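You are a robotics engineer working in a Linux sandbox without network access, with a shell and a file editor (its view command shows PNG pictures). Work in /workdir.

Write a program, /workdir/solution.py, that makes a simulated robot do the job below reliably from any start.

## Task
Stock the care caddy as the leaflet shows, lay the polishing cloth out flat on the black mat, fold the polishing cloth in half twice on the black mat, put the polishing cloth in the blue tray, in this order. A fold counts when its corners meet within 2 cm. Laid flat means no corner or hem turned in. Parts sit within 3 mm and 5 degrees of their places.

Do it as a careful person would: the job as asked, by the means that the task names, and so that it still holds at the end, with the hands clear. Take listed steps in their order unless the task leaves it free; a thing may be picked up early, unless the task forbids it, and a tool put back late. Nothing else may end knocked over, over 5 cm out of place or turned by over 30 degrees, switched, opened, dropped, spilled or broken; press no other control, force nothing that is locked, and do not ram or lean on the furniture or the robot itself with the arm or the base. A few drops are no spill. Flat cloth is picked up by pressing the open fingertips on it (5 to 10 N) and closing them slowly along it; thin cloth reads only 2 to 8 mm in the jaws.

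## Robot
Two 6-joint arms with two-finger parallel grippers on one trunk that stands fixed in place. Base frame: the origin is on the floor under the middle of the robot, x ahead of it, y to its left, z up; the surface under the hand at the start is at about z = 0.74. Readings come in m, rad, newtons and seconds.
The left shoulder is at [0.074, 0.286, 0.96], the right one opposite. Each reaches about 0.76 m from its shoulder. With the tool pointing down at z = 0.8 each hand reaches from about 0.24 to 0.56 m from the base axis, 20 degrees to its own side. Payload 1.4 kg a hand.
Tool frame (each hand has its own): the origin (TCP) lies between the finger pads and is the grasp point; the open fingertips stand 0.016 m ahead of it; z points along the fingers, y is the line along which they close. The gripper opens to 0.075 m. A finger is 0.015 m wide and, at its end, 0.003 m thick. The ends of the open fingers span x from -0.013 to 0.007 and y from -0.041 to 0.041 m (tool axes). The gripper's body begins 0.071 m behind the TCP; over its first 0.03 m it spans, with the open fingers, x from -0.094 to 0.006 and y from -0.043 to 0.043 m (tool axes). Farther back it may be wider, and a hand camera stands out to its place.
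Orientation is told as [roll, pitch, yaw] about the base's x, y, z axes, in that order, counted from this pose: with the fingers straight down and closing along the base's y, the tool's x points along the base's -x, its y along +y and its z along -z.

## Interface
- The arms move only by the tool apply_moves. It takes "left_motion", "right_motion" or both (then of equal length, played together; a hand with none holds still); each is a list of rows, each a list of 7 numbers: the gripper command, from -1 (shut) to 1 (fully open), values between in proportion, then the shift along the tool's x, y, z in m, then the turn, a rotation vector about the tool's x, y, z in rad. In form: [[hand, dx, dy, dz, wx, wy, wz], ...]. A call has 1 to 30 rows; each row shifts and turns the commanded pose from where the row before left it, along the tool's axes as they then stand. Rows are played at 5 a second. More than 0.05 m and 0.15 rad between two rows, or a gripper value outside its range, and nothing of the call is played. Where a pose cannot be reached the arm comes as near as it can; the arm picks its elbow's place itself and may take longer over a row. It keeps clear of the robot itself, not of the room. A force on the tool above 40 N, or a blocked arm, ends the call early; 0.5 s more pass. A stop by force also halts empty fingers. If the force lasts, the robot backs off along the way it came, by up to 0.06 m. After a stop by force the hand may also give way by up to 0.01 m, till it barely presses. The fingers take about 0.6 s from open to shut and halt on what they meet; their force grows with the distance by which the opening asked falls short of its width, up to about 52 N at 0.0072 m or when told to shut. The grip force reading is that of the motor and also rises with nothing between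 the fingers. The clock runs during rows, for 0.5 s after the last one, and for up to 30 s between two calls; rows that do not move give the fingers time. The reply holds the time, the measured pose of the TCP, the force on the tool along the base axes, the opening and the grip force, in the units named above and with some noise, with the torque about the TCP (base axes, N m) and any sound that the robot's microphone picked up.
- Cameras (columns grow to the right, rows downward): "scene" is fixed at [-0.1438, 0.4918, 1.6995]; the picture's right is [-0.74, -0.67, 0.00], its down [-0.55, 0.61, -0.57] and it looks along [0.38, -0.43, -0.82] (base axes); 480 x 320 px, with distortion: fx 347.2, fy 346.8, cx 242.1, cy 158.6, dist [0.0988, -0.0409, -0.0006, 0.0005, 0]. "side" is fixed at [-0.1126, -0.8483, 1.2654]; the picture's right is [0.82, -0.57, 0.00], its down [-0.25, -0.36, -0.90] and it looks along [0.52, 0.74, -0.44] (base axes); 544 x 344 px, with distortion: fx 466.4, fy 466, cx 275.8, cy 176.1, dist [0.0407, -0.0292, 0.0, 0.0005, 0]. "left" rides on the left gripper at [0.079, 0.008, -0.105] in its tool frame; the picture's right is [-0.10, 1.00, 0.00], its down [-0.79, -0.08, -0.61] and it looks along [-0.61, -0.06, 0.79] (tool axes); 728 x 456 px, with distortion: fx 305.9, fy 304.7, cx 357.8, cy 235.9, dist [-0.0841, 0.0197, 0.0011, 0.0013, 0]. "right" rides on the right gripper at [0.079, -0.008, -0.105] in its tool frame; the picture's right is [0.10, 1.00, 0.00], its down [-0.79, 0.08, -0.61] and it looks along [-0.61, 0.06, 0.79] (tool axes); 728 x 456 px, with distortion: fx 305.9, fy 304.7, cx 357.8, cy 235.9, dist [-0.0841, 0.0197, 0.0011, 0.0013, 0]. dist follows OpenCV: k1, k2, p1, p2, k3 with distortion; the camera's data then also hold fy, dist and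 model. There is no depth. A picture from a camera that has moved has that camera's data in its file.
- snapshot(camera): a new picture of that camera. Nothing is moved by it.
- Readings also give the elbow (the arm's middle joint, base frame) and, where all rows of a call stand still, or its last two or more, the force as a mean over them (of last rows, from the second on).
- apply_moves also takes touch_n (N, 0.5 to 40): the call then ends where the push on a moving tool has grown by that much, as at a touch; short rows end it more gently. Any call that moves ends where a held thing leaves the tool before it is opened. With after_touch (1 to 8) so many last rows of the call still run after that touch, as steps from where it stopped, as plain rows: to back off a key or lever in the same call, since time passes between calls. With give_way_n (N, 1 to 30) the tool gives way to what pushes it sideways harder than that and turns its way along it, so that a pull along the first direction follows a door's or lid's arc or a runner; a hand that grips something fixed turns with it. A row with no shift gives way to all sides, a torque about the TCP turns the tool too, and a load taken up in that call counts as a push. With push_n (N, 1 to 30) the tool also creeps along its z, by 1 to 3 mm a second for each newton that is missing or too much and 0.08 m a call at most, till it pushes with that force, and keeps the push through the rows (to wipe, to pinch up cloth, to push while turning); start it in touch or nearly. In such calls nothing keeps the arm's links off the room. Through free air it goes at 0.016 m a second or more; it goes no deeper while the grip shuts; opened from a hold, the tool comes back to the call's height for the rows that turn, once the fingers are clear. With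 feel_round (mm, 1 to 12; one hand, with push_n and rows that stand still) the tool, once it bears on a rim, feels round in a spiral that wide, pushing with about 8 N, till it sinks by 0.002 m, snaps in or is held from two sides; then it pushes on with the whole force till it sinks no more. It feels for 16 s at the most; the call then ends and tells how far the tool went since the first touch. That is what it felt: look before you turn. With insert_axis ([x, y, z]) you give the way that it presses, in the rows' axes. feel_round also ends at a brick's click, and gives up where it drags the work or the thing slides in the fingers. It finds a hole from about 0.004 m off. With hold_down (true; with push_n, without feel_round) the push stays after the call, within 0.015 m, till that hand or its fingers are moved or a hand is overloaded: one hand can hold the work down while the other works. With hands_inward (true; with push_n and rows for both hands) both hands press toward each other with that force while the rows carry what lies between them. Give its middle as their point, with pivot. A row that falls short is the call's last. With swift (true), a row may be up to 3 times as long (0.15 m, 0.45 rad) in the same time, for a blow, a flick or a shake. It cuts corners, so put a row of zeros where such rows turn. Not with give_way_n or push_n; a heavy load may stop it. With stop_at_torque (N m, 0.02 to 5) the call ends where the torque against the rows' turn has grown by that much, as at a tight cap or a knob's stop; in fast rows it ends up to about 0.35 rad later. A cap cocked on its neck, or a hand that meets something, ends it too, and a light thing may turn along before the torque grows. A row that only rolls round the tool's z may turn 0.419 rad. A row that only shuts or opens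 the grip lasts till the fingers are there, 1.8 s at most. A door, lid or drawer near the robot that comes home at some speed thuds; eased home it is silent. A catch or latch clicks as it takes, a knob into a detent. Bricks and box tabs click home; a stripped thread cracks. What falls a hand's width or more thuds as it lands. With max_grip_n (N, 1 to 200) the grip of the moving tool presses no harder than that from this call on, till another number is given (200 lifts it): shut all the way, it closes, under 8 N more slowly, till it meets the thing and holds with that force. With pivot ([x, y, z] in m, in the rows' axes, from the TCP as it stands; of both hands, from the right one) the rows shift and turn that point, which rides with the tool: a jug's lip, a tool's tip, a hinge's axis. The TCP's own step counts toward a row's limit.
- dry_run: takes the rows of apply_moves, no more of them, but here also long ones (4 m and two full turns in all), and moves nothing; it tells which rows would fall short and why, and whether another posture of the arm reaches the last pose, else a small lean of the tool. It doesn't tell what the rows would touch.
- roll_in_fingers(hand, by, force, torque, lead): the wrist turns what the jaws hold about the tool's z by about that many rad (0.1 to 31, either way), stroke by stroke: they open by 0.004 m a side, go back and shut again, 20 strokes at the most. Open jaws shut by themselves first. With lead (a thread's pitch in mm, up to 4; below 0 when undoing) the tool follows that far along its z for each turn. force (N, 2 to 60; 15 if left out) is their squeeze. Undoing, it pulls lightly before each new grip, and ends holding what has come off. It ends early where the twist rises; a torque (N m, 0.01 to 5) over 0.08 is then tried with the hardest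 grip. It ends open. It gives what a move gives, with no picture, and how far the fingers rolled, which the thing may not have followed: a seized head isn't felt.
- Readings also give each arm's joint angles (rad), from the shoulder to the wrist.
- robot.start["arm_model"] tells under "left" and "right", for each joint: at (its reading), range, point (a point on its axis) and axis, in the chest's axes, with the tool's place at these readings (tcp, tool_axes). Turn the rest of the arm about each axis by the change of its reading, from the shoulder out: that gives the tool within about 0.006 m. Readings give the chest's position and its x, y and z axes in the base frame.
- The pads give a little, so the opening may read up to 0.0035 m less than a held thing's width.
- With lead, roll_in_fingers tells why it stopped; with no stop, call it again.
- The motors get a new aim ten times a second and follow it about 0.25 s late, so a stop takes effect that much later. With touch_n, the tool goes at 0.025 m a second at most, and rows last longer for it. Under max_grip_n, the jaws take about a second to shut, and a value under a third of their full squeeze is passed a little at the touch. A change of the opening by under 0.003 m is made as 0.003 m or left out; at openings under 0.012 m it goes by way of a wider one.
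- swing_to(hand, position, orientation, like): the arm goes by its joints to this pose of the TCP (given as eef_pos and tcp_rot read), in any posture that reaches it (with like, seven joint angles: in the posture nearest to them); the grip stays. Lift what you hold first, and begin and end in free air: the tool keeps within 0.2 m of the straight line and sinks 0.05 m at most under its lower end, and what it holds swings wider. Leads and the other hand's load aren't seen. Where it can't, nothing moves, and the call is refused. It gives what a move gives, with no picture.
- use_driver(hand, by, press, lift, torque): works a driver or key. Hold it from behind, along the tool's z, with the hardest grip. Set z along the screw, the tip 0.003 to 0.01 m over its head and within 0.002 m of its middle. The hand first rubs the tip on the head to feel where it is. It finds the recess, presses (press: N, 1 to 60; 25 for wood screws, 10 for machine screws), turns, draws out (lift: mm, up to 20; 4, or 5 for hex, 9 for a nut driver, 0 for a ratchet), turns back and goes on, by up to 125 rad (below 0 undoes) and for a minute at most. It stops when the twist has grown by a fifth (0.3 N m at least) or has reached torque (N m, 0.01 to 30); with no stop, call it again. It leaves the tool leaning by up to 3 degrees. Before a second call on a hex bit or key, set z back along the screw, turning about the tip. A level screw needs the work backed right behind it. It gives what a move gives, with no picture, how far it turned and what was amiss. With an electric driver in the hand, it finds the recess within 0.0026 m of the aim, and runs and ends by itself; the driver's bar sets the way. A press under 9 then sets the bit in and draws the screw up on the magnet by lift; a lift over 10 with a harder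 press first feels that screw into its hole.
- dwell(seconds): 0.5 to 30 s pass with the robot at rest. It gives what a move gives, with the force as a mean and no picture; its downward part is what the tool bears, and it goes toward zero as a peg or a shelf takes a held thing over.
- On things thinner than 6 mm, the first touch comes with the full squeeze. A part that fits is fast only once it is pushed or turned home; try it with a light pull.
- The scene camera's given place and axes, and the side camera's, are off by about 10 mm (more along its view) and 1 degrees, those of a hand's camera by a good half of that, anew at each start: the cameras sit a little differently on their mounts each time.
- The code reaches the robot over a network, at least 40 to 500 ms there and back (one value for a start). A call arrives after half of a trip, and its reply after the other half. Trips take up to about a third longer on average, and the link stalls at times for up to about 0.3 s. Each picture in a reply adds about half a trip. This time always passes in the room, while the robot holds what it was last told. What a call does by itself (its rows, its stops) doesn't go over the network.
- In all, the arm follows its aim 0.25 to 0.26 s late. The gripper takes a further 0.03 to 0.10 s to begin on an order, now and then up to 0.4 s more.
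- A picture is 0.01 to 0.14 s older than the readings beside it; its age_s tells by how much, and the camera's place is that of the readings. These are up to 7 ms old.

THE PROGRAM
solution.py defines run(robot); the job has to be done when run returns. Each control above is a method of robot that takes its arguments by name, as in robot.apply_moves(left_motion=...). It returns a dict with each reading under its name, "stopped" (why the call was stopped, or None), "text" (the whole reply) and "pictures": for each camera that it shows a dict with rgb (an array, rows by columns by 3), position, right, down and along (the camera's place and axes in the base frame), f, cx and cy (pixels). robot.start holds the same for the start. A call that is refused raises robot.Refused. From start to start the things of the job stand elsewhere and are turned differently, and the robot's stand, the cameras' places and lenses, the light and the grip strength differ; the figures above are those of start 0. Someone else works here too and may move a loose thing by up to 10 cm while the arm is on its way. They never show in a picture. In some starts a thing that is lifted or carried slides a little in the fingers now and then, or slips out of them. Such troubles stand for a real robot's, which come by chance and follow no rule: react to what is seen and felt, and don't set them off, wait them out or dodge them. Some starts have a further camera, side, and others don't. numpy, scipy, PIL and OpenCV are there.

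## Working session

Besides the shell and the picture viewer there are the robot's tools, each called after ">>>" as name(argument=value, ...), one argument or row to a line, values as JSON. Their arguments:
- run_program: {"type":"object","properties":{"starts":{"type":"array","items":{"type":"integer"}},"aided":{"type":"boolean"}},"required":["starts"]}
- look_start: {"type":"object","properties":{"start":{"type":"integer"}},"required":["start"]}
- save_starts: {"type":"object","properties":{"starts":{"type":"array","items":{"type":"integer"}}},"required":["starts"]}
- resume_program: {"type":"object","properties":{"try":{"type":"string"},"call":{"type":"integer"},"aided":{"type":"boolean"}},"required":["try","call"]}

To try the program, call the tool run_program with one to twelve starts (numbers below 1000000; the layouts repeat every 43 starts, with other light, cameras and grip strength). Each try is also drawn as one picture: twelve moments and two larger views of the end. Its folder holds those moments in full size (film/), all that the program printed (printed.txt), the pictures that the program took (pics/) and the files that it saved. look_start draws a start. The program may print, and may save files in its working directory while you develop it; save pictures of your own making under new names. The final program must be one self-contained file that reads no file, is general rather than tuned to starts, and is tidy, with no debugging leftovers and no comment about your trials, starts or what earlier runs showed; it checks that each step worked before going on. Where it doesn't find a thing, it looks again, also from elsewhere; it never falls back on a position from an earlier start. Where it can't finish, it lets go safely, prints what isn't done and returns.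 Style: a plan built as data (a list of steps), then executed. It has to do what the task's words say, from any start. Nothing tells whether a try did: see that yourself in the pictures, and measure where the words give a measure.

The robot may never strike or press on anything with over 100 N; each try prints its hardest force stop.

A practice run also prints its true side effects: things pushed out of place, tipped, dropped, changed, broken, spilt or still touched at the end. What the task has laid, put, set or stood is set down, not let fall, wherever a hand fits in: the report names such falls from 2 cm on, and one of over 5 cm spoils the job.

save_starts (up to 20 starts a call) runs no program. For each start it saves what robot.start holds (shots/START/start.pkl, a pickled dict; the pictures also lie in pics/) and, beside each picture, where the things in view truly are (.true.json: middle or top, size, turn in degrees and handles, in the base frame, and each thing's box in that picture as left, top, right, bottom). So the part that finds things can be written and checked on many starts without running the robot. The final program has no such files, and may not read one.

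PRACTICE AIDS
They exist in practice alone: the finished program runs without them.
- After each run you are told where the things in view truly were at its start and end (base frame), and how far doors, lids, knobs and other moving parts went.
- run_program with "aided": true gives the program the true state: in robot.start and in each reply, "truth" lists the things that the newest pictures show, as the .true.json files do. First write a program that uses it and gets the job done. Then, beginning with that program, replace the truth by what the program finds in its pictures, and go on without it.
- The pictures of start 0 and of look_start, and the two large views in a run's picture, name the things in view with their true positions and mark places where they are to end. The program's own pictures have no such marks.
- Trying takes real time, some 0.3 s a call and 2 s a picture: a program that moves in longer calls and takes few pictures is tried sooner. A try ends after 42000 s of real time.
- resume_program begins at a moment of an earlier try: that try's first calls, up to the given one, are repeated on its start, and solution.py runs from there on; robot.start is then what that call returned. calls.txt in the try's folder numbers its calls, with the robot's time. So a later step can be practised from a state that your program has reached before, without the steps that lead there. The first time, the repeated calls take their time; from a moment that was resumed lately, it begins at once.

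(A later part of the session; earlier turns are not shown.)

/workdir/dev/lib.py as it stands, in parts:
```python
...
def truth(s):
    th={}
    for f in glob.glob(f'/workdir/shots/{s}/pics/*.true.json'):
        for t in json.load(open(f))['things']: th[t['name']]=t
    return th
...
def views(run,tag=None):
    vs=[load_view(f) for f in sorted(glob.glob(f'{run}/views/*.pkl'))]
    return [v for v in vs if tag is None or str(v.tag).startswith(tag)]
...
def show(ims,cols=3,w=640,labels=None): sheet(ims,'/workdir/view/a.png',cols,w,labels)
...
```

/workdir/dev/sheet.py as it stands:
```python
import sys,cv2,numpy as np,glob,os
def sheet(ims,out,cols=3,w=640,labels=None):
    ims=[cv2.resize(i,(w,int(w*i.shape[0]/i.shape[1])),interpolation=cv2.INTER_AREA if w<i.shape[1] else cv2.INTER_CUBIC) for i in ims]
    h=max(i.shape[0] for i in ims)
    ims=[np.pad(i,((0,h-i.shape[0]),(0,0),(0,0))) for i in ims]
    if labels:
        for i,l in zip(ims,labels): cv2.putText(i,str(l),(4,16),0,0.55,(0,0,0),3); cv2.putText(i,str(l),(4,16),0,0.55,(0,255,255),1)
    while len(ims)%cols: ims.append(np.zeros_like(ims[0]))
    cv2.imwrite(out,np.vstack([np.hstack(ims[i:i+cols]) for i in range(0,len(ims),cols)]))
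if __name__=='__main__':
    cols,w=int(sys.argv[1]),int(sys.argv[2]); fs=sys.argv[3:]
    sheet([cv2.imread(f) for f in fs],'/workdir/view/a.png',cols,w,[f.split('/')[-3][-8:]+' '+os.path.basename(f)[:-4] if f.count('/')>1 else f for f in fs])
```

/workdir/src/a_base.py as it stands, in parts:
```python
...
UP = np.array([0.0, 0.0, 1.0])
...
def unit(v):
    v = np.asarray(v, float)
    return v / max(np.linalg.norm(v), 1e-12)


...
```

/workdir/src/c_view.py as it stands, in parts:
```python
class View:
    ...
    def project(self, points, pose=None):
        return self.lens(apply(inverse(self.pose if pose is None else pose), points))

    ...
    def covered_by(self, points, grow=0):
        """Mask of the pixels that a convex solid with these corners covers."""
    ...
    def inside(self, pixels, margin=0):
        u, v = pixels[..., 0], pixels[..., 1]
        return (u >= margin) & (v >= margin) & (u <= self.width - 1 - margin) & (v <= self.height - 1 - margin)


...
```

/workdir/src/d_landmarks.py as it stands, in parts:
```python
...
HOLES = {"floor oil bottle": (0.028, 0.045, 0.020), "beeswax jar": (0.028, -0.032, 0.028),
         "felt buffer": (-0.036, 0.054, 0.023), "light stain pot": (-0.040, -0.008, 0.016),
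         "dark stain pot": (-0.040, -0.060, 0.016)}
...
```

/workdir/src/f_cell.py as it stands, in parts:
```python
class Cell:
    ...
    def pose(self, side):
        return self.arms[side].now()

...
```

```bash
cd /workdir && cat dev/x_f.py dev/x_g.py dev/x_cloth5.py dev/x_probe.py dev/lib.py
```

```text
def seen_corners(h, view, expected, within=0.03):
    f = h.footprint([view], np.mean(expected, axis=0), 0.22); out = []
    mid = f.middle
    for p, d in expected_dirs(expected, h.bulk):
        near = f.outline[np.linalg.norm((f.outline - p)[:, :2], axis=1) < within + 0.02]
        out.append(near[np.argmax(near @ d)] if len(near) else p)
    return np.array(out)
def expected_dirs(points, bulk):
    return [(p, unit((p - bulk)*[1, 1, 0])) for p in points]
def settle(c, poses, force):
    c.move({s: [raised(p, 0.018), raised(p, 0.008)] for s, p in poses.items()}, speed=0.12, rest=1); c.rig.trim(list(poses))
    c.move({s: p for s, p in poses.items()}, speed=0.12, rest=2)
    deeper = {s: np.clip((force - c.hands[s].force[2]) / 450, -0.012, 0.012) for s in poses}
    c.shift({s: -deeper[s]*UP for s in poses}, rest=1)
def close(c, sides, W, rows=5):
    grips = [grip_for(w) for w in np.linspace(W, 0.006, rows)] + [-1.0]
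    for _ in range(2):
        if not c.rig.play({s: [(c.hands[s].goal, g) for g in grips if g <= c.hands[s].grip] for s in sides}): break
def legs(c, s, pts, along):
    d = (pts - c.tips(s)) @ along; return (d*1000).round().astype(int).tolist(), int(1000*d.sum())
def fold1(c, h, near, way=-1, W=0.045, force=7, inset=0.012, taut=0.008, wipe=0.025):
    o = near[np.argsort(-near[:, 1])]; ends = {'left': o[:2], 'right': o[2:]}; h.bulk = near.mean(0); way = way*X
    ends = {s: p[np.argsort(p[:, 0])] for s, p in ends.items()}; k = corners()
    ids = {s: [int(np.argmin(np.linalg.norm(k-p, axis=1))) for p in ends[s]] for s in SIDES}
    across = unit(ends['left'].mean(0) - ends['right'].mean(0)); ridge = heading(across); along = np.cross(across, UP)
    points = {s: ends[s].mean(0) - c.hands[s].sign*inset*across for s in SIDES}; mid = np.mean(list(points.values()), axis=0)
    end = at_height(h.middle, 0); end[0] = max(h.middle[0] - 0.10, 0.27) if way[0] < 0 else max(h.middle[0] + 0.0, 0.42); tracks = {}
    for s, p in points.items():
        turn = wrap(math.pi/2 - ridge, math.pi); off = rot(turn*UP) @ (p - mid) * (1 + taut/0.256)
        st = [(at_height(p, MAT_Z + z), 0.0) for z in (0.07, 0.13, 0.185)] + [(at_height(end - back*way, MAT_Z + z) + off, 1.0) for back, z in PROFILE]
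        g = Grasp(at_height(p, MAT_Z), -way)
        tracks[s] = [h.track(s, g, (cost + 3*abs(wrap(yaw-ridge, math.pi)) + 2*(math.sin(yaw)*c.hands[s].sign > 0), yaw, lean), st, turn) for cost, yaw, lean in h.options(s, g, ridge)]
    best = h.best_pair(tracks); say('double', [(round(t.cost, 2), round(math.degrees(t.yaw))) for t in best], ids)
    poses = {t.side: t.poses[0] for t in best}
    c.travel({s: c.above(s, p, 0.11) for s, p in poses.items()}, dict.fromkeys(SIDES, W), rest=1); tag('y hover')
    for s in SIDES:
        pts = seen_corners(h, c.look(s), ends[s]); say(s, 'hover seen', legs(c, s, pts, along), 'true', legs(c, s, corners()[ids[s]], along), 'over', legs(c, s, ends[s], along))
        poses[s] = shifted(poses[s], along*((pts.mean(0) - points[s]) @ along)); ends[s] = pts
    settle(c, poses, force); tag('y down')
    for s in SIDES:
        pts = seen_corners(h, c.look(s), ends[s]); say(s, 'down seen', legs(c, s, pts, along), 'true', legs(c, s, corners()[ids[s]], along), 'hover', legs(c, s, ends[s], along), c.hands[s].force, 'roll', round(c.pose(s)[2, 1], 3))
    close(c, SIDES, W); tag('x shut')
    for s in SIDES:
        pts = seen_corners(h, c.look(s), ends[s] + np.outer([1, -1], W/2*along)); say(s, 'shut seen', legs(c, s, pts, along), 'true', legs(c, s, corners()[ids[s]], along), c.hands[s].width)
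    c.move({t.side: [shifted(p, poses[t.side][:3, 3] - t.poses[0][:3, 3]) for p in t.poses[1:4]] + t.poses[4:5] for t in best}, speed=0.13); meet('top')
    c.move({t.side: t.poses[5:] for t in best}, speed=0.13); meet('held')
    release(c, SIDES, way, wipe); meet('free')
def release(c, sides, way, wipe, W=0.045):
    c.rig.play({s: [(shifted(c.hands[s].goal, share*W/2*way), grip_for(share*W)) for share in (0.25, 0.5, 0.75, 1, 1)] for s in sides})
    c.shift({s: wipe*way + 0.006*UP for s in sides}, speed=0.06); c.move({s: c.above(s, c.pose(s), 0.06) for s in sides}, persist=True)
PROFILE = [(0.21, 0.185), (0.205, 0.135), (0.19, 0.115), (0.13, 0.105), (0.07, 0.06), (0.03, 0.025), (0.008, 0.012), (0, 0.004)]

def strip_ends(f, p, e, along):
    """extent of the strip along its length, near its fold edge and near its open edge"""
    o = f.outline - p; u, v = o @ along, o @ e; out = []
    for side in (-1, 1):
        part = side*u > 0.06; q = o[part]
        out.append([q[np.argmax(q @ (side*along + k*e))] + p for k in (-1, 1)])
    return np.array(out)


def fold2(c, h, near, s1=0.012, W1=0.075, lift=0.04, share=0.5, W2=0.05, f2=3, wipe=0.025, sg=1, drag=0.06, bias=0.0035, tilt=0.0):
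    o = near[np.argsort(-near[:, 0])]; fold, free = o[:2].mean(0), o[2:].mean(0); along = unit(o[2]-o[3] if o[2, 1] > o[3, 1] else o[3]-o[2]); e = np.cross(UP, along)
    s = 'right' if h.middle[1] < 0.03 else 'left'; O = other_side(s); c.travel({O: c.home(O)})
    def measure(t, p):
        tag(t); f = h.footprint([c.look(s)], p, 0.22); E = strip_ends(f, p, e, along); d = (E - c.tips(s)); k = corners() - c.tips(s); a = c.pose(s)[:3, 1]; b = np.cross(UP, a)
        say(t, 'seen', (d @ a*1000).round().tolist(), (d @ b*1000).round().tolist(), 'true', (k @ a*1000).round(), (k @ b*1000).round(), c.hands[s].width)
        mid = f.outline[np.abs((f.outline - p) @ along) < 0.03]; return E, mid[np.argmax(mid @ e)]
    def pose_at(p): yaw = heading(-e); return with_tips_at(at_height(p, MAT_Z), tool_axes(yaw, h.on_table(s, at_height(p, MAT_Z), [yaw])[0]))
    p = fold + s1*e
    c.travel({s: c.above(s, pose_at(free - 0.06*e), 0.12)}, {s: W1}, rest=1); E, _ = measure('y hover', p)
    along = unit(E[1, 1] - E[0, 1]); e = np.cross(UP, along); p = p + along*((E[:, 1].mean(0) - p) @ along - sg*bias); pose = pose_at(p)
    c.move({s: c.above(s, pose, 0.04)}); settle(c, {s: pose}, 7); close(c, [s], W1, 8)
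    c.move({s: raised(pose, lift)}, speed=0.1, persist=True); c.move({s: raised(pose, lift/2)})
    c.set_grips({s: grip_for(0.04)}, 3); p = p + 0.04*e
    c.move({s: c.above(s, c.pose(s), 0.08)}); c.move({s: c.above(s, pose_at(p), 0.11)}, {s: grip_for(W2)}, rest=1); E, rim = measure('x ridge', p)
    along = unit(E[1, 1] - E[0, 1]); e = np.cross(UP, along)
    p = p + e*((rim - p) @ e - 0.14*(1-share)); p = p + along*((E[:, 1].mean(0) - p) @ along - sg*bias); pose = pose_at(p); yaw = heading(-e)
    settle(c, {s: pose}, f2); close(c, [s], W2, 6); measure('y again', p)
    way = sg*Y; end = at_height([p[0], h.middle[1] + sg*0.10], 0)
    prof = [(0.135+drag, 0.15), (0.13+drag, 0.105), (0.115+drag, 0.09), (0.07+drag, 0.075), (0.025+drag, 0.045), (drag, 0.025), (0.008, 0.016), (0, 0.008)]
    poses = [c.leaning(s, at_height(p, MAT_Z + z), tool_axes(yaw)) for z in (0.06, 0.11, 0.15)]
    poses += [c.leaning(s, at_height(end - back*way, MAT_Z + z), rot(tilt*min(1, i/5)*np.cross(UP, way)) @ tool_axes(0.0)) for i, (back, z) in enumerate(prof)]
    c.move({s: poses}, speed=0.13); meet('held')
    if tilt: c.set_grips({s: grip_for(0.014)}, 2); c.shift({s: 0.055*way + 0.004*UP}, speed=0.08); c.shift({s: 0.06*UP + 0.01*way})
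    else: release(c, [s], way, wipe)
    shot(c, s, 'free')
def carry(c, h, kind='drag', W=0.04, force=6):
    f = h.overview(); near = square(f)[4]; s = 'left'; c.travel({'right': c.home('right')}); hand = c.hands[s]
    o = near[np.argsort(-near[:, 1])]; edge = o[:2][np.argsort(-o[:2, 0])]; out = np.cross(UP, unit(edge[0]-edge[1])); tray = c.room.things['tray'].pose
    ty = rot(wrap(heading(tray[:3, 0]), math.pi/2)*UP) @ Y; tx = np.cross(ty, UP); mid = at_height(tray[:3, 3], MAT_Z)
    p = edge.mean(0) - (W/2 - 0.006)*out; yaw = heading(out) - math.pi/2; way = ty; end = mid + (0.078 - W + 0.006)*ty; yaw2 = heading(tx)
    p = at_height(p, MAT_Z + 0.002); pose = with_tips_at(p, tool_axes(yaw, h.on_table(s, p, [yaw])[0]))
    c.travel({s: c.above(s, pose, 0.06)}, {s: W}, rest=1); settle(c, {s: pose}, force)
    c.rig.play({s: [(shifted(hand.goal, -(W-w)/2*out), grip_for(w)) for w in list(np.linspace(W, 0.006, int(W/0.008))) + [0]]}); shot(c, s, 'carry shut'); say(hand.width)
    p = c.tips(s)
    if kind == 'hang':
        poses = [c.leaning(s, at_height(p - b*out, MAT_Z + z), tool_axes(yaw)) for b, z in ((0.005, 0.05), (0.03, 0.1), (0.05, 0.155))]
        prof = [(0.11, 0.155), (0.11, 0.118), (0.10, 0.10), (0.06, 0.075), (0.03, 0.045), (0.0, 0.022), (0, 0.01)]
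    else:
        poses = [c.leaning(s, at_height(p + 0.02*out, MAT_Z + 0.04), tool_axes(yaw))]
        prof = [(0.2, 0.05), (0.12, 0.05), (0.06, 0.04), (0.02, 0.03), (0, 0.02), (0, 0.01)]
    poses += [c.leaning(s, at_height(end - back*way, MAT_Z + z), tool_axes(yaw2)) for back, z in prof]
    c.move({s: poses[:4]}, {s: -1.0}, speed=0.13); shot(c, s, 'carry top'); c.move({s: poses[4:]}, speed=0.13); meet('held')
    release(c, [s], way, 0.008, 0.03)
    c.travel({s: c.stance(s, mid + [-0.02, 0, 0.12], 0.0)}, {s: OPEN_WIDTH}); shot(c, s, 'tray')
VAR = dict(N=lambda *a: fold1(*a, way=-1), F=lambda *a: fold1(*a, way=1), H=lambda c, h, n: [fold2(c, h, n), carry(c, h)],
           I=lambda c, h, n: [fold2(c, h, n, tilt=0.6, bias=0.001), carry(c, h, 'hang')])

def square_up(c, h, depth=0.012, w=0.018, force=6, s='right', W=0.07, inw=None):
    k = corners().mean(0); inw = unit((np.array(TR()['centre']) - k)*[1, 1, 0])
    c.travel({other_side(s): c.home(other_side(s))}); tray = c.room.things.pop('tray')
    p = at_height(k + depth*inw, MAT_Z); _, yaw, lean = h.options(s, Grasp(p, inw))[0]; pose = with_tips_at(p, tool_axes(yaw, lean)); say(math.degrees(yaw), math.degrees(heading(inw)), lean)
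    c.travel({s: c.above(s, pose, 0.05)}, {s: W}, rest=1); shot(c, s, 'before'); settle(c, {s: pose}, force); say(c.hands[s].force, c.tips(s))
    c.set_grips({s: grip_for(w)}, int((W-w)/0.008)+1); meet('shut'); c.set_grips({s: grip_for(0.045)}, 3)
    c.move({s: c.above(s, c.pose(s), 0.05)}, {s: grip_for(0.045)}); c.set_grips({s: 1.0}); shot(c, s, 'squared'); c.room.things['tray'] = tray
def carry2(c, h, kind, W=0.06, force=6, depth=0.022):
    f = h.overview(); near = square(f)[4]; s = 'left'; c.travel({'right': c.home('right')}); hand = c.hands[s]
    apex = near[np.argmax(near @ (X+Y))]; out = unit(apex - near[np.argmin(near @ (X+Y))]); tray = c.room.things['tray'].pose
    ty = rot(wrap(heading(tray[:3, 0]), math.pi/2)*UP) @ Y; tx = np.cross(ty, UP); mid = at_height(tray[:3, 3], MAT_Z)
    p = at_height(apex - depth*out, MAT_Z); yaw = heading(out); way = unit(tx+ty); end = mid + (0.112-depth)*way; yaw2 = heading(way)
    pose = with_tips_at(p, tool_axes(yaw, h.on_table(s, p, [yaw])[0]))
    c.travel({s: c.above(s, pose, 0.06)}, {s: W}, rest=1); settle(c, {s: pose}, force); close(c, [s], W, 7); shot(c, s, 'carry shut'); say(hand.width)
    if kind == 'hang':
        poses = [c.leaning(s, at_height(p - b*out, MAT_Z + z), tool_axes(yaw)) for b, z in ((0.005, 0.07), (0.04, 0.14), (0.08, 0.215))]
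        poses += [c.leaning(s, at_height(end - back*way, MAT_Z + z), tool_axes(yaw2)) for back, z in [(0.18, 0.215), (0.17, 0.17), (0.14, 0.14), (0.08, 0.10), (0.035, 0.06), (0.01, 0.03), (0, 0.008)]]
    else:
        start = end - 0.09*way
        poses = [c.leaning(s, at_height(p + share*(start-p), MAT_Z + z), tool_axes(yaw + share*(yaw2-yaw))) for share, z in ((0.03, 0.03), (0.15, 0.05), (0.6, 0.055), (1, 0.055))]
        poses += [c.leaning(s, at_height(end - back*way, MAT_Z + z), tool_axes(yaw2)) for back, z in [(0.04, 0.04), (0.005, 0.025), (0, 0.008)]]
    c.move({s: poses[:4]}, {s: -1.0}, speed=0.13); shot(c, s, 'carry top'); c.move({s: poses[4:]}, speed=0.13); meet('held')
    c.set_grips({s: grip_for(0.03)}, 3); c.move({s: c.above(s, c.pose(s), 0.06)})
    c.travel({s: c.stance(s, mid + [-0.02, 0, 0.12], 0.0)}, {s: OPEN_WIDTH}); shot(c, s, 'tray')
VAR.update(K1=lambda c, h, n: [square_up(c, h), carry2(c, h, 'drag'), square_up(c, h, s='left', W=0.055)], K2=lambda c, h, n: [square_up(c, h, depth=0.008, w=0.014), carry2(c, h, 'hang'), square_up(c, h, s='left', W=0.055)])

def label(f):
    k = corners(); tips = f.tips()
    for t in tips:
        d = np.linalg.norm((k - t.point)[:, :2], axis=1); t.id = int(np.argmin(d)) if d.min() < 0.02 else None; t.second = np.sort(d)[1]; t.alone = t.second > 0.035
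        say('   tip', t.point[:2], 'ang %.0f blunt %.0f' % (np.degrees(t.angle), np.degrees(t.blunt)), np.array(t.arms), t.id, d.min().round(3), t.alone)
    return tips
def square(f):
    box = cv2.minAreaRect((f.outline[:, :2]*1000).astype(np.float32)); w, h = np.array(box[1])/1000
    pts = np.c_[cv2.boxPoints(box)/1000, np.full(4, f.z)]
    near = np.array([f.outline[np.argmin(np.linalg.norm(f.outline-p, axis=1))] for p in pts])
    miss = np.linalg.norm(near-pts, axis=1)
    say('   box %.3f %.3f fill %.3f' % (w, h, f.area/w/h), miss)
    return w, h, f.area/w/h, miss, near
def along_outline(f, tip, way, d):
    i = np.argmin(np.linalg.norm(f.outline-tip.point, axis=1)); n = len(f.outline)
    p = f.outline[(i+way*d) % n]; t = unit(f.outline[(i+way*(d-10)+8) % n] - f.outline[(i+way*(d-10)-8) % n])
    return p, np.cross(UP, t)
def quality(t): return (1 - min(1, abs(t.angle-1.57)/0.7))*0.5 + min(min(t.arms), 0.08)/0.16
def flatten(c, h):
    m = c.mat.place; mid = np.array([m[0]+0.17, m[1]+0.35, 0.744]); vs = []; tag('heap')
    for dx, dy in ((-0.17, 0.06), (-0.13, -0.07)):
        c.travel({'left': c.stance('left', [mid[0]+dx, mid[1]+dy, 0.95], heading([0.25, -dy])), 'right': c.home('right')}, {'left': OPEN_WIDTH, 'right': 0.0}, rest=1); vs.append(c.look('left'))
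    f = h.footprint(vs, mid, 0.24, TABLE_Z + 0.003); tag('pre')
    tracks = [(tr.cost*0.3 + t.blunt*0.5 + t.angle*0.5 - 3*abs(t.point[1]-f.middle[1])*3, t.id, tr) for t in label(f) for tr in [h.plan_drape(h.grasp(t))] if tr]
    _, i, tr = min(tracks, key=lambda t: t[0]); say('drape', i, tr.cost, tr.side); h.drape(tr)
    last = 'drape'; held = []
    for it in range(9):
        f = h.overview(); tips = label(f); w, hh, fill, miss, near = square(f)
        if min(w, hh) > 0.255 and fill > 0.91 and miss.max() < 0.018 and abs(w-hh) < 0.018: say('FLAT', it); return f
        if it == 8: return None
        k = corners(); acts = []
        for t in tips: t.q = quality(t) - 0.5*any(apart(t.point, p) < 0.05 for p in held)
        for i, a in enumerate(tips):
            if a.id is not None: acts.append((1 + a.q*0.5 + 0.5*a.alone - (last == 'drape')*0.3, 'drape', a, None))
            else: acts.append((a.q*0.5, 'drape', a, None))
            for b in tips[:i]:
                d = apart(a.point, b.point); n = (a.id is not None) + (b.id is not None)
                if d < 0.15: continue
                if n == 2 and (a.id-b.id) % 2 == 1:
                    if a.alone and b.alone: acts.append((4 + a.q + b.q + (d > 0.22), 'adj', a, b))
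                    elif max(a.angle, b.angle) > 1.2 and d > 0.22: acts.append((2.5 + 0.2*(a.q + b.q), 'apex', a, b))
                if d > 0.3:
                    for x, y in ((a, b), (b, a)):
                        if y.id is not None and y.angle > 1.2 and max(y.arms) > 0.07: acts.append((2.8 + 0.3*y.q, 'skew', x, y))
                elif d > 0.22 and n == 1 and last == 'drape': acts.append((1.2 + 0.5*(a.q + b.q), 'any', a, b))
        for score, kind, a, b in sorted(acts, key=lambda p: -p[0])[:7]:
            if kind == 'drape':
                plan = h.plan_drape(h.grasp(a))
            else:
                ga, gb = h.grasp(a), h.grasp(b); width = 0.24 if kind in ('adj', 'apex') else 0.3
                if kind == 'apex': ga, gb = [h.grasp(t, 0.026 if t.alone else 0.062) for t in (a, b)]
                if kind == 'skew':
                    p, inw = along_outline(f, b, 1 if b.arms[1] > b.arms[0] else -1, int(1000*min(max(b.arms)-0.012, 0.11))); gb = Grasp(at_height(p + 0.016*inw, MAT_Z), unit(inw + b.inward), b.point)
                plan = h.plan_spread(ga, gb, f.middle, width)
            say('  act', kind, a.id, b and b.id, round(score, 2), plan and (round(plan.cost, 2) if kind == 'drape' else (round(plan[0], 2), plan[2], [round(math.degrees(t.yaw)) for t in plan[1]])))
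            if plan and (kind == 'drape' or plan[0] < 3): break
        if not plan: return None
        last = kind
        try:
            if kind == 'drape': h.drape(plan)
            else:
                width = h.hang(plan[1])
                if width: h.lay(plan[1], width, plan[2])
        except Hindered: say('HINDERED'); h.put_down()
        held = [c.tips(s) for s in SIDES] if kind != 'drape' else []
def run(robot):
    robot = Spy(robot); c = Cell(robot); tag('survey')
    c.survey(); say('mat', c.mat.place, TR('black mat')['top']); true_room(c)
    h = ClothHands(c)
    try: flatten(c, h)
    except Exception: say(traceback.format_exc())

import re
def rows_of(h, poses):
    rows = []; last = h.aim
    for X in poses:
        st = inverse(last) @ X; last = X; rows.append([-1.0, *map(float, st[:3,3]), *map(float, rotvec(st[:3,:3]))])
    return rows
def rpose(c, s, p, rng):
    r = c.radial(s, p); lean = rng.choice([0, 0, rng.uniform(0, 0.8)])
    return frame(tool_axes(r, lean) @ rot([0, 0, rng.uniform(-1.9, 1.9)]), p)
def probe(c, n):
    rng = np.random.default_rng(n); data = []; t0 = time.time()
    while len(data) < 450 and time.time()-t0 < 330:
        kind = 'body' if rng.random() < 0.25 else 'arm'; paths = {}
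        if kind == 'arm':
            p = np.array([rng.uniform(0.27, 0.55), rng.uniform(-0.2, 0.2), rng.choice([0.76, 0.8, rng.uniform(0.8, 1.05)])])
            off = rng.normal(0, 1, 3)*[0.07, 0.03, 0.03*(p[2] > 0.81)]
            for s, h in c.hands.items():
                X = rpose(c, s, p + h.sign*off, rng); d = unit(np.r_[h.arm.base - X[:2,3], 0] * [0.4, 1, 0])
                paths[s] = [shifted(X, d*a) for a in np.linspace(0.17, -0.02, 29)]
        else:
            s = SIDES[rng.integers(2)]; h = c.hands[s]
            X = rpose(c, s, np.array([0.2, h.sign*rng.uniform(-0.2, 0.6), rng.choice([0.76, 0.78, rng.uniform(0.78, 0.95)])]), rng)
            paths[s] = [shifted(X, [a, 0, 0]) for a in np.linspace(0.15, -0.03, 29)]
        qs = {}
        for s, path in paths.items():
            q = c.hands[s].arm.at; qs[s] = []
            for X in path:
                q = c.hands[s].arm.solve(X, q, 0.06)
                if q is None: break
                qs[s].append(q)
        k = min(len(q) for q in qs.values())
        if k < 15: continue
        try: text = c.rig.robot._r.dry_run(**{s+'_motion': rows_of(c.hands[s], p[:k]) for s, p in paths.items()})['text']
        except Exception as e: text = 'ERR ' + str(e)
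        data.append(dict(kind=kind, qs={s: np.array(q[:k]) for s, q in qs.items()}, text=text))
    pickle.dump((data, {k: v for k, v in c.rig.robot.start.items() if k not in ('pictures', 'truth')}), open('probe.pkl', 'wb'))
def run(robot):
    robot = Spy(robot); c = Cell(robot); tag('survey')
    n = int(os.getcwd().split('start')[-1])
    c.survey(); m = c.mat.place; say('mat', m, TR('black mat')['top'])
    c.move({s: c.stance(s, [0.30, h.sign*0.33, 0.97]) for s, h in c.hands.items()}, {s: -1 for s in SIDES})
    try: probe(c, n)
    except Exception: say(traceback.format_exc())
    tag('parts')
    for x, dy, z, roll in [(0.24, -0.30, 0.98, 0), (0.30, -0.16, 0.98, 1.1), (0.30, -0.50, 0.98, -1.1), (m[0]+0.0, -0.325, 0.93, 0), (m[0]+0.07, -0.325, 0.92, 0)]:
        p = [x, m[1]+dy, z]; r = c.radial('right', p)
        try: c.move({'right': c.stance('right', p, 0, 0, float(np.clip(roll + r, -1.8, 1.8)))}, rest=1); c.look('right')
        except Exception: say(traceback.format_exc())
    tag('leaflet'); c.move({'right': c.stance('right', [m[0]+0.03, m[1]-0.25, 1.0], 0.6)}, rest=1); c.look('right')
    for s, h in c.hands.items():
        for p in ([m[0]-0.08, m[1]+h.sign*0.12], [min(m[0]+0.10, 0.52), m[1]+h.sign*0.10]):
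            X = c.stance(s, [*p, MAT_Z+0.075]); X = shifted(X, [0,0,MAT_Z-tips_of(X)[2]])
            c.move({s: [c.stance(s, [*p, 0.95]), shifted(X, [0,0,0.04])]}, {s: grip_for(0.04)}); tag('touch'); c.look(s)
            for dz in (0.01, 0.0, -0.01, -0.02, -0.03):
                c.move({s: shifted(X, [0,0,dz])}, speed=0.05); say('press', s, dz, tips_of(c.pose(s)) - tips_of(X), h.force, np.degrees(rotvec(c.pose(s)[:3,:3] @ X[:3,:3].T)))
            c.move({s: [shifted(X, [0,0,0.05]), c.stance(s, [*p, 0.95])]})
        c.move({s: c.stance(s, [0.30, h.sign*0.33, 0.97])})
import sys,pickle,glob,json,os
_ns={}
for f in sorted(glob.glob('/workdir/src/*.py')): exec(compile(open(f).read(),f,'exec'),globals())
sys.path.insert(0,'/workdir/dev')
from sheet import sheet
np.set_printoptions(precision=4,suppress=True,linewidth=160)
def start(s): return pickle.load(open(f'/workdir/shots/{s}/start.pkl','rb'))
def truth(s):
    th={}
    for f in glob.glob(f'/workdir/shots/{s}/pics/*.true.json'):
        for t in json.load(open(f))['things']: th[t['name']]=t
    return th
STARTS=sorted(int(x) for x in os.listdir('/workdir/shots'))
def zoom(im,x0,y0,x1,y1,k=3,step=20,gain=1.0):
    c=cv2.resize(np.clip(im[y0:y1,x0:x1]*gain,0,255).astype(np.uint8),None,fx=k,fy=k,interpolation=cv2.INTER_CUBIC)
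    for x in range(-(-x0//step)*step,x1,step):
        X=int((x-x0+.5)*k); cv2.line(c,(X,0),(X,8),(0,0,255)); cv2.putText(c,str(x),(X-12,20),0,0.38,(0,0,255))
        for y in range(-(-y0//step)*step,y1,step): cv2.circle(c,(X,int((y-y0+.5)*k)),1,(0,0,255),-1)
    for y in range(-(-y0//step)*step,y1,step):
        Y=int((y-y0+.5)*k); cv2.putText(c,str(y),(0,Y+4),0,0.38,(0,0,255))
    return c
def load_view(f):
    d=pickle.load(open(f,'rb')); v=View.__new__(View); v.__dict__.update(d); v.images={}
    v.rgb=cv2.imdecode(d['png'],1); v.hidden=np.unpackbits(d['hid'])[:v.height*v.width].reshape(v.height,v.width)>0
    return v
def views(run,tag=None):
    vs=[load_view(f) for f in sorted(glob.glob(f'{run}/views/*.pkl'))]
    return [v for v in vs if tag is None or str(v.tag).startswith(tag)]
def marked(v):
    im=v.rgb[...,::-1].copy(); c=v.truth.get('polishing cloth')
    if c:
        for i,p in enumerate(v.project(np.array(c['own_corners']))):
            if np.isfinite(p).all() and abs(p).max()<3000: cv2.circle(im,tuple(np.round(p).astype(int)),7,[(0,0,255),(255,0,0),(255,0,255),(255,255,0)][i],2)
    return im
def ortho(vs,centre,half=0.27,z=MAT_Z+0.003,step=0.001):
    g=level_grid([*centre[:2],0],(half,half),step,z); acc=np.zeros(g.shape,np.float32); best=np.full(g.shape[:2],-9.0)
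    for v in vs:
        px=v.project(g); ok=sample((~v.hidden).astype(np.float32),px)>.99
        d=g-v.pose[:3,3]; sc=np.where(ok,-np.linalg.norm(d[...,:2],axis=2),-9); up=sc>best
        acc[up]=sample(v.rgb,px)[up]; best=np.maximum(best,sc)
    return acc[...,::-1].astype(np.uint8).copy(),g
def drawtop(vs,centre,half=0.27,z=MAT_Z+0.003,tips=True):
    im,g=ortho(vs,centre,half,z); P=lambda p:(int(round((p[1]-g[0,0,1])/.001)),int(round((p[0]-g[0,0,0])/.001)))
    f=Footprint(vs,centre,half,z)
    if tips:
        for t in f.tips(): cv2.line(im,P(t.point),P(t.point-0.015*t.inward),(0,0,255),2)
    for i,p in enumerate(vs[0].truth['polishing cloth']['own_corners']): cv2.circle(im,P(p),6,[(0,0,255),(255,0,0),(255,0,255),(255,255,0)][i],2)
    return im[::-1,::-1].copy()
def show(ims,cols=3,w=640,labels=None): sheet(ims,'/workdir/view/a.png',cols,w,labels)
class Still:
    Refused=RuntimeError
    def __init__(s,n): s.start=start(n)
def cell_at(n,mat=None):
    c=Cell(Still(n)); m=truth(n)['black mat']['top'] if mat is None else mat; c.mat=Mat([m[0],m[1],0]); return c
def virtual(c,side,pose,width,otherpose=None):
    v=View(c.rig.robot.start['pictures'][side]); v.pose=pose@c.arms[side].mount(); v.hidden=gripper_mask(v,c.arms[side].finger_mount,width)
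    if otherpose is not None: v.hide_balls(*c.balls(SIDES[1-SIDES.index(side)],otherpose,width))
    return v
```

```bash
cd /workdir && cat > dev/t.py <<'E'
from lib import *
ims=[];L=[]
for s in (0,9,21):
    vs=views(f'runs/010_start{s}','parts')+views(f'runs/010_start{s}','leaflet')
    for v in vs: ims.append(v.rgb[::-1,::-1,::-1].copy()); L.append(f'{s} {v.name}')
show(ims[:12],3,640,L[:12])
t=truth(0)
for k,v in t.items(): print(k,{a:b for a,b in v.items() if a not in('box','name')})
E
./py dev/t.py; cat dev/sheet.py dev/fake.py dev/lg.sh dev/seq.py
```

```text
floor oil bottle {'centre': [0.245, -0.443, 0.79], 'size': [0.038, 0.038, 0.1], 'yaw': -50.0, 'tilt': 0, 'foot_top_z': [0.74, 0.84]}
beeswax jar {'centre': [0.261, -0.24, 0.76], 'size': [0.054, 0.054, 0.04], 'yaw': -5.0, 'tilt': 0, 'foot_top_z': [0.74, 0.78]}
felt buffer {'centre': [0.305, -0.36, 0.764], 'size': [0.044, 0.044, 0.048], 'yaw': 150.0, 'tilt': 0, 'foot_top_z': [0.74, 0.788]}
light stain pot {'centre': [0.306, -0.436, 0.763], 'size': [0.03, 0.03, 0.047], 'yaw': -168.0, 'tilt': 0, 'foot_top_z': [0.74, 0.787]}
dark stain pot {'centre': [0.224, -0.334, 0.763], 'size': [0.03, 0.03, 0.047], 'yaw': -3.0, 'tilt': 0, 'foot_top_z': [0.74, 0.787]}
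polishing cloth {'centre': [0.533, 0.367, 0.763], 'corners': [[0.568, 0.28, 0.741], [0.594, 0.466, 0.774], [0.507, 0.444, 0.746], [0.49, 0.31, 0.763]], 'top_z': 0.802, 'own_corners': [[0.502, 0.348, 0.741], [0.568, 0.28, 0.741], [0.49, 0.31, 0.763], [0.569, 0.472, 0.741]], 'lies_open': 0.2}
black mat {'top': [0.353, 0.03, 0.744], 'size': [0.38, 0.37], 'yaw': -90.0}
tray {'top': [0.276, 0.393, 0.744], 'size': [0.199, 0.199], 'yaw': -92.0}
care caddy {'centre': [0.423, -0.295, 0.753], 'size': [0.176, 0.136, 0.026], 'yaw': -90.0, 'tilt': 0, 'foot_top_z': [0.74, 0.766]}
leaflet {'centre': [0.667, -0.212, 0.873], 'size': [0.42, 0.193, 0.265], 'yaw': -90.0, 'tilt': 0, 'foot_top_z': [0.74, 1.005]}
blue tray {'centre': [0.276, 0.393, 0.75], 'size': [0.205, 0.205, 0.02], 'yaw': -92.0, 'tilt': 0, 'foot_top_z': [0.74, 0.76]}
yellow plug {'centre': [0.33, -0.58, 0.747], 'size': [0.014, 0.014, 0.054], 'yaw': -90.0, 'tilt': 90, 'foot_top_z': [0.74, 0.754]}
import sys,cv2,numpy as np,glob,os
def sheet(ims,out,cols=3,w=640,labels=None):
    ims=[cv2.resize(i,(w,int(w*i.shape[0]/i.shape[1])),interpolation=cv2.INTER_AREA if w<i.shape[1] else cv2.INTER_CUBIC) for i in ims]
    h=max(i.shape[0] for i in ims)
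    ims=[np.pad(i,((0,h-i.shape[0]),(0,0),(0,0))) for i in ims]
    if labels:
        for i,l in zip(ims,labels): cv2.putText(i,str(l),(4,16),0,0.55,(0,0,0),3); cv2.putText(i,str(l),(4,16),0,0.55,(0,255,255),1)
    while len(ims)%cols: ims.append(np.zeros_like(ims[0]))
    cv2.imwrite(out,np.vstack([np.hstack(ims[i:i+cols]) for i in range(0,len(ims),cols)]))
if __name__=='__main__':
    cols,w=int(sys.argv[1]),int(sys.argv[2]); fs=sys.argv[3:]
    sheet([cv2.imread(f) for f in fs],'/workdir/view/a.png',cols,w,[f.split('/')[-3][-8:]+' '+os.path.basename(f)[:-4] if f.count('/')>1 else f for f in fs])
"""kinematic stand-in for the robot, to catch slips in the code before a real run"""
import sys,pickle,json,glob,os,numpy as np,importlib.util
s=int(sys.argv[1]); os.makedirs(f'/tmp/fake/start{s}',exist_ok=True); os.chdir(f'/tmp/fake/start{s}')
sp=importlib.util.spec_from_file_location('solution','/workdir/solution.py'); S=importlib.util.module_from_spec(sp); sys.modules['solution']=S; sp.loader.exec_module(S)
st=pickle.load(open(f'/workdir/shots/{s}/start.pkl','rb')); th={}
for f in glob.glob(f'/workdir/shots/{s}/pics/*.true.json'):
    for t in json.load(open(f))['things']: th[t['name']]=t
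st['truth']=list(th.values())
class R:
    Refused=RuntimeError; start=st
    def __init__(s):
        s.K={k:S.Kinematics(st,k) for k in S.SIDES}; s.p={k:s.K[k].first for k in S.SIDES}; s.q={k:s.K[k].solve(s.p[k]) for k in S.SIDES}; s.r=dict(st); s.t=0
        for k in S.SIDES: s.K[k].range[2,0]=0.38
    def apply_moves(s,**kw):
        for k in S.SIDES:
            for row in kw.get(k+'_motion',[]):
                assert np.linalg.norm(row[1:4])<=0.05 and np.linalg.norm(row[4:])<=0.15 and abs(row[0])<=1,row
                s.p[k]=s.p[k]@S.nudge(np.array(row[1:])); q=s.K[k].solve(s.p[k])
                if not s.K[k].allows(q): print('unreachable row',k,s.p[k][:3,3].round(3),q.round(2),S._STATE['calls'])
                else: s.q[k]=q
                s.r[k+'_gripper_width']=max(0.003,(row[0]+1)/2*0.075)
            s.r[k+'_eef_pos']=s.p[k][:3,3]; s.r[k+'_tcp_rot']=S.Rotation.from_matrix(s.p[k][:3,:3]@S.FINGERS_DOWN).as_euler('xyz'); s.r[k+'_joint angles']=np.insert(s.q[k],2,0)
        s.t+=0.6+0.2*max(len(v) for k,v in kw.items() if 'motion' in k); s.r['t']=round(s.t,1); s.r.pop('arm_model',None)
        return dict(s.r)
    def snapshot(s,camera):
        pic=dict(st['pictures'].get(camera,st['pictures']['scene']))
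        if camera in S.SIDES:
            v=S.View(pic); v.pose=s.p[camera]@S.inverse(s.K[camera].first)@v.told
            pic.update(position=v.pose[:3,3],right=v.pose[:3,0],down=v.pose[:3,1],along=v.pose[:3,2])
            if not hasattr(s,'rays'): s.rays=v.local_rays(np.stack(np.meshgrid(np.arange(v.width),np.arange(v.height)),-1))
            r=s.rays@v.pose[:3,:3].T; P=v.pose[:3,3]+r*((0.744-v.pose[2,3])/np.minimum(r[...,2:],-1e-6))
            im=np.zeros((v.height,v.width,3),np.uint8); im[:]=(110,150,120); m=np.array(th['black mat']['top'])
            im[(abs(P-m)[...,:2]<S.MAT_HALF).all(-1)]=(110,110,115)
            if S._STATE.get('tag')!='survey':
                im[(abs(P-m)[...,:2]<[0.11,0.14]).all(-1)]=(240,200,90); im[(abs(P-th['polishing cloth']['centre'])[...,:2]<0.06).all(-1)]=(240,200,90)
            pic['rgb']=im
            if S._STATE.get('tag')=='over': S._STATE['truth']['polishing cloth']['own_corners']=(m+np.array([[1,1,0],[1,-1,0],[-1,-1,0],[-1,1,0]])*[0.11,0.14,0]).round(3).tolist()
        return dict(pictures={camera:pic},stopped=None)
    def dry_run(s,**kw): return dict(text='all rows can be reached')
S.run(R()); print(open('log.txt').read()[-int(sys.argv[2]) if len(sys.argv)>2 else -1200:])
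#!/bin/bash
for r in "$@"; do echo "== $r"; grep -v "OVER" /workdir/runs/${r}_start*/log.txt | cut -d']' -f2- | cut -c1-${N:-170}; done; date
from lib import *
run=sys.argv[1]; ims=[];labs=[]; N=int(os.environ.get('N',8))
for s in sys.argv[2:]:
    vs=views(f'runs/{run}_start{s}','over'); row=[]
    for a,b in zip(vs[::2],vs[1::2]): row.append((drawtop([a,b],a.mat,0.26),f'{s}:{a.name[:3]} {a.truth["polishing cloth"]["lies_open"]}'))
    row=row[:N]+[(np.zeros((521,521,3),np.uint8),'')]*(N-len(row))
    ims+=[r[0] for r in row]; labs+=[r[1] for r in row]
show(ims,int(os.environ.get('C',N)),int(os.environ.get('W',250)),labs)
```

View /workdir/view/a.png

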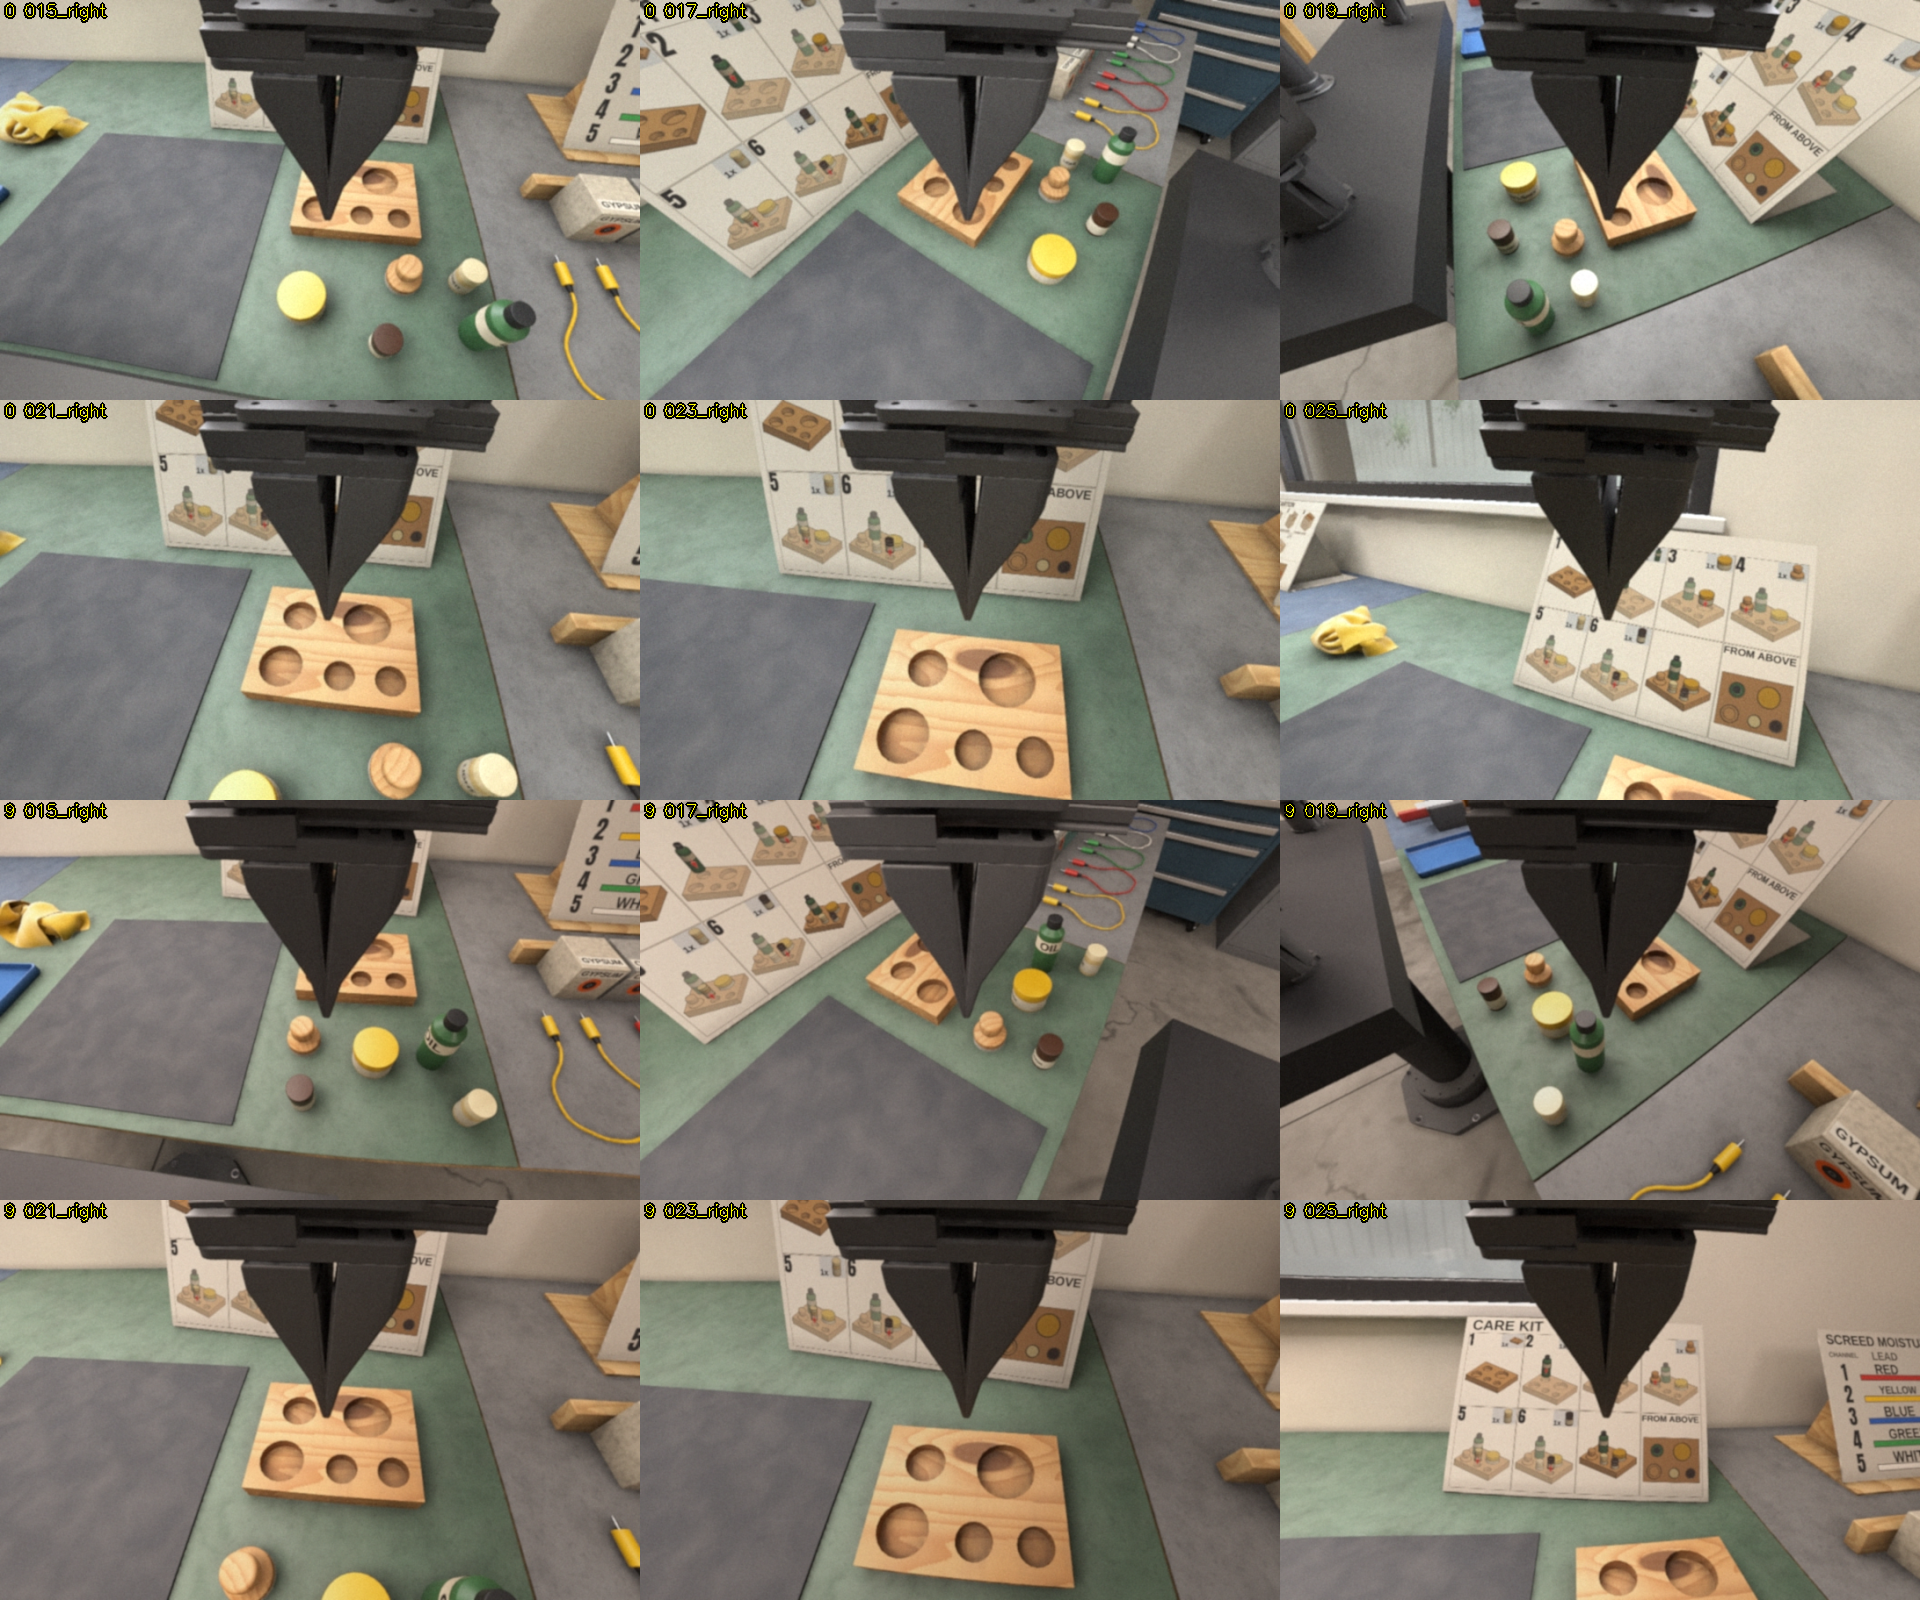

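```bash
cd /workdir && cat > dev/t.py <<'E'
from lib import *
# side-on rectified views of each part, using true position, to read profiles
ims=[];L=[]
for name in HOLES:
    c=[]
    for s in (0,1,2,5,9,10,13,14,17,21,31,39):
        T=truth(s)
        for v in views(f'runs/010_start{s}','parts')+views(f'runs/010_start{s}','survey'):
            p=np.array(T[name]['centre'])+[v.mat[0]-T['black mat']['top'][0],v.mat[1]-T['black mat']['top'][1],0] if v.mat is not None else None
            if p is None or v.tag!='parts': continue
            px=v.project(p)
            if not v.inside(px,50) or v.covered_by([p+0.04*np.array([a,b,c_]) for a in(-1,1) for b in(-1,1) for c_ in(-1,1)])[v.hidden].any(): continue
            d=p-v.pose[:3,3]; c.append((np.hypot(*d[:2])/-d[2],s,v,p))
    c.sort(key=lambda t:-t[0])
    for sl,s,v,p in c[:3]+c[len(c)//2:len(c)//2+1]+c[-2:]:
        d=unit(p-v.pose[:3,3]); a=unit(np.cross(d,UP)); b=np.cross(a,d)
        u,w=np.meshgrid(np.arange(-150,151)*0.0003,np.arange(200,-201,-1)*0.0003)
        im=cv2.remap(v.rgb,*[v.project(p+u[...,None]*a+w[...,None]*b)[...,k].astype(np.float32) for k in (0,1)],cv2.INTER_CUBIC)[...,::-1].copy()
        for k in range(0,401,33): cv2.line(im,(0,k),(6,k),(0,0,255))
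        for k in range(-4,5): cv2.line(im,(150+int(k*33.3),394),(150+int(k*33.3),400),(0,0,255))
        ims.append(im); L.append(f'{s} el {math.degrees(math.atan(1/sl)):.0f}')
show(ims,6,301,L)
E
./py dev/t.py
```

```text
(no output)
```

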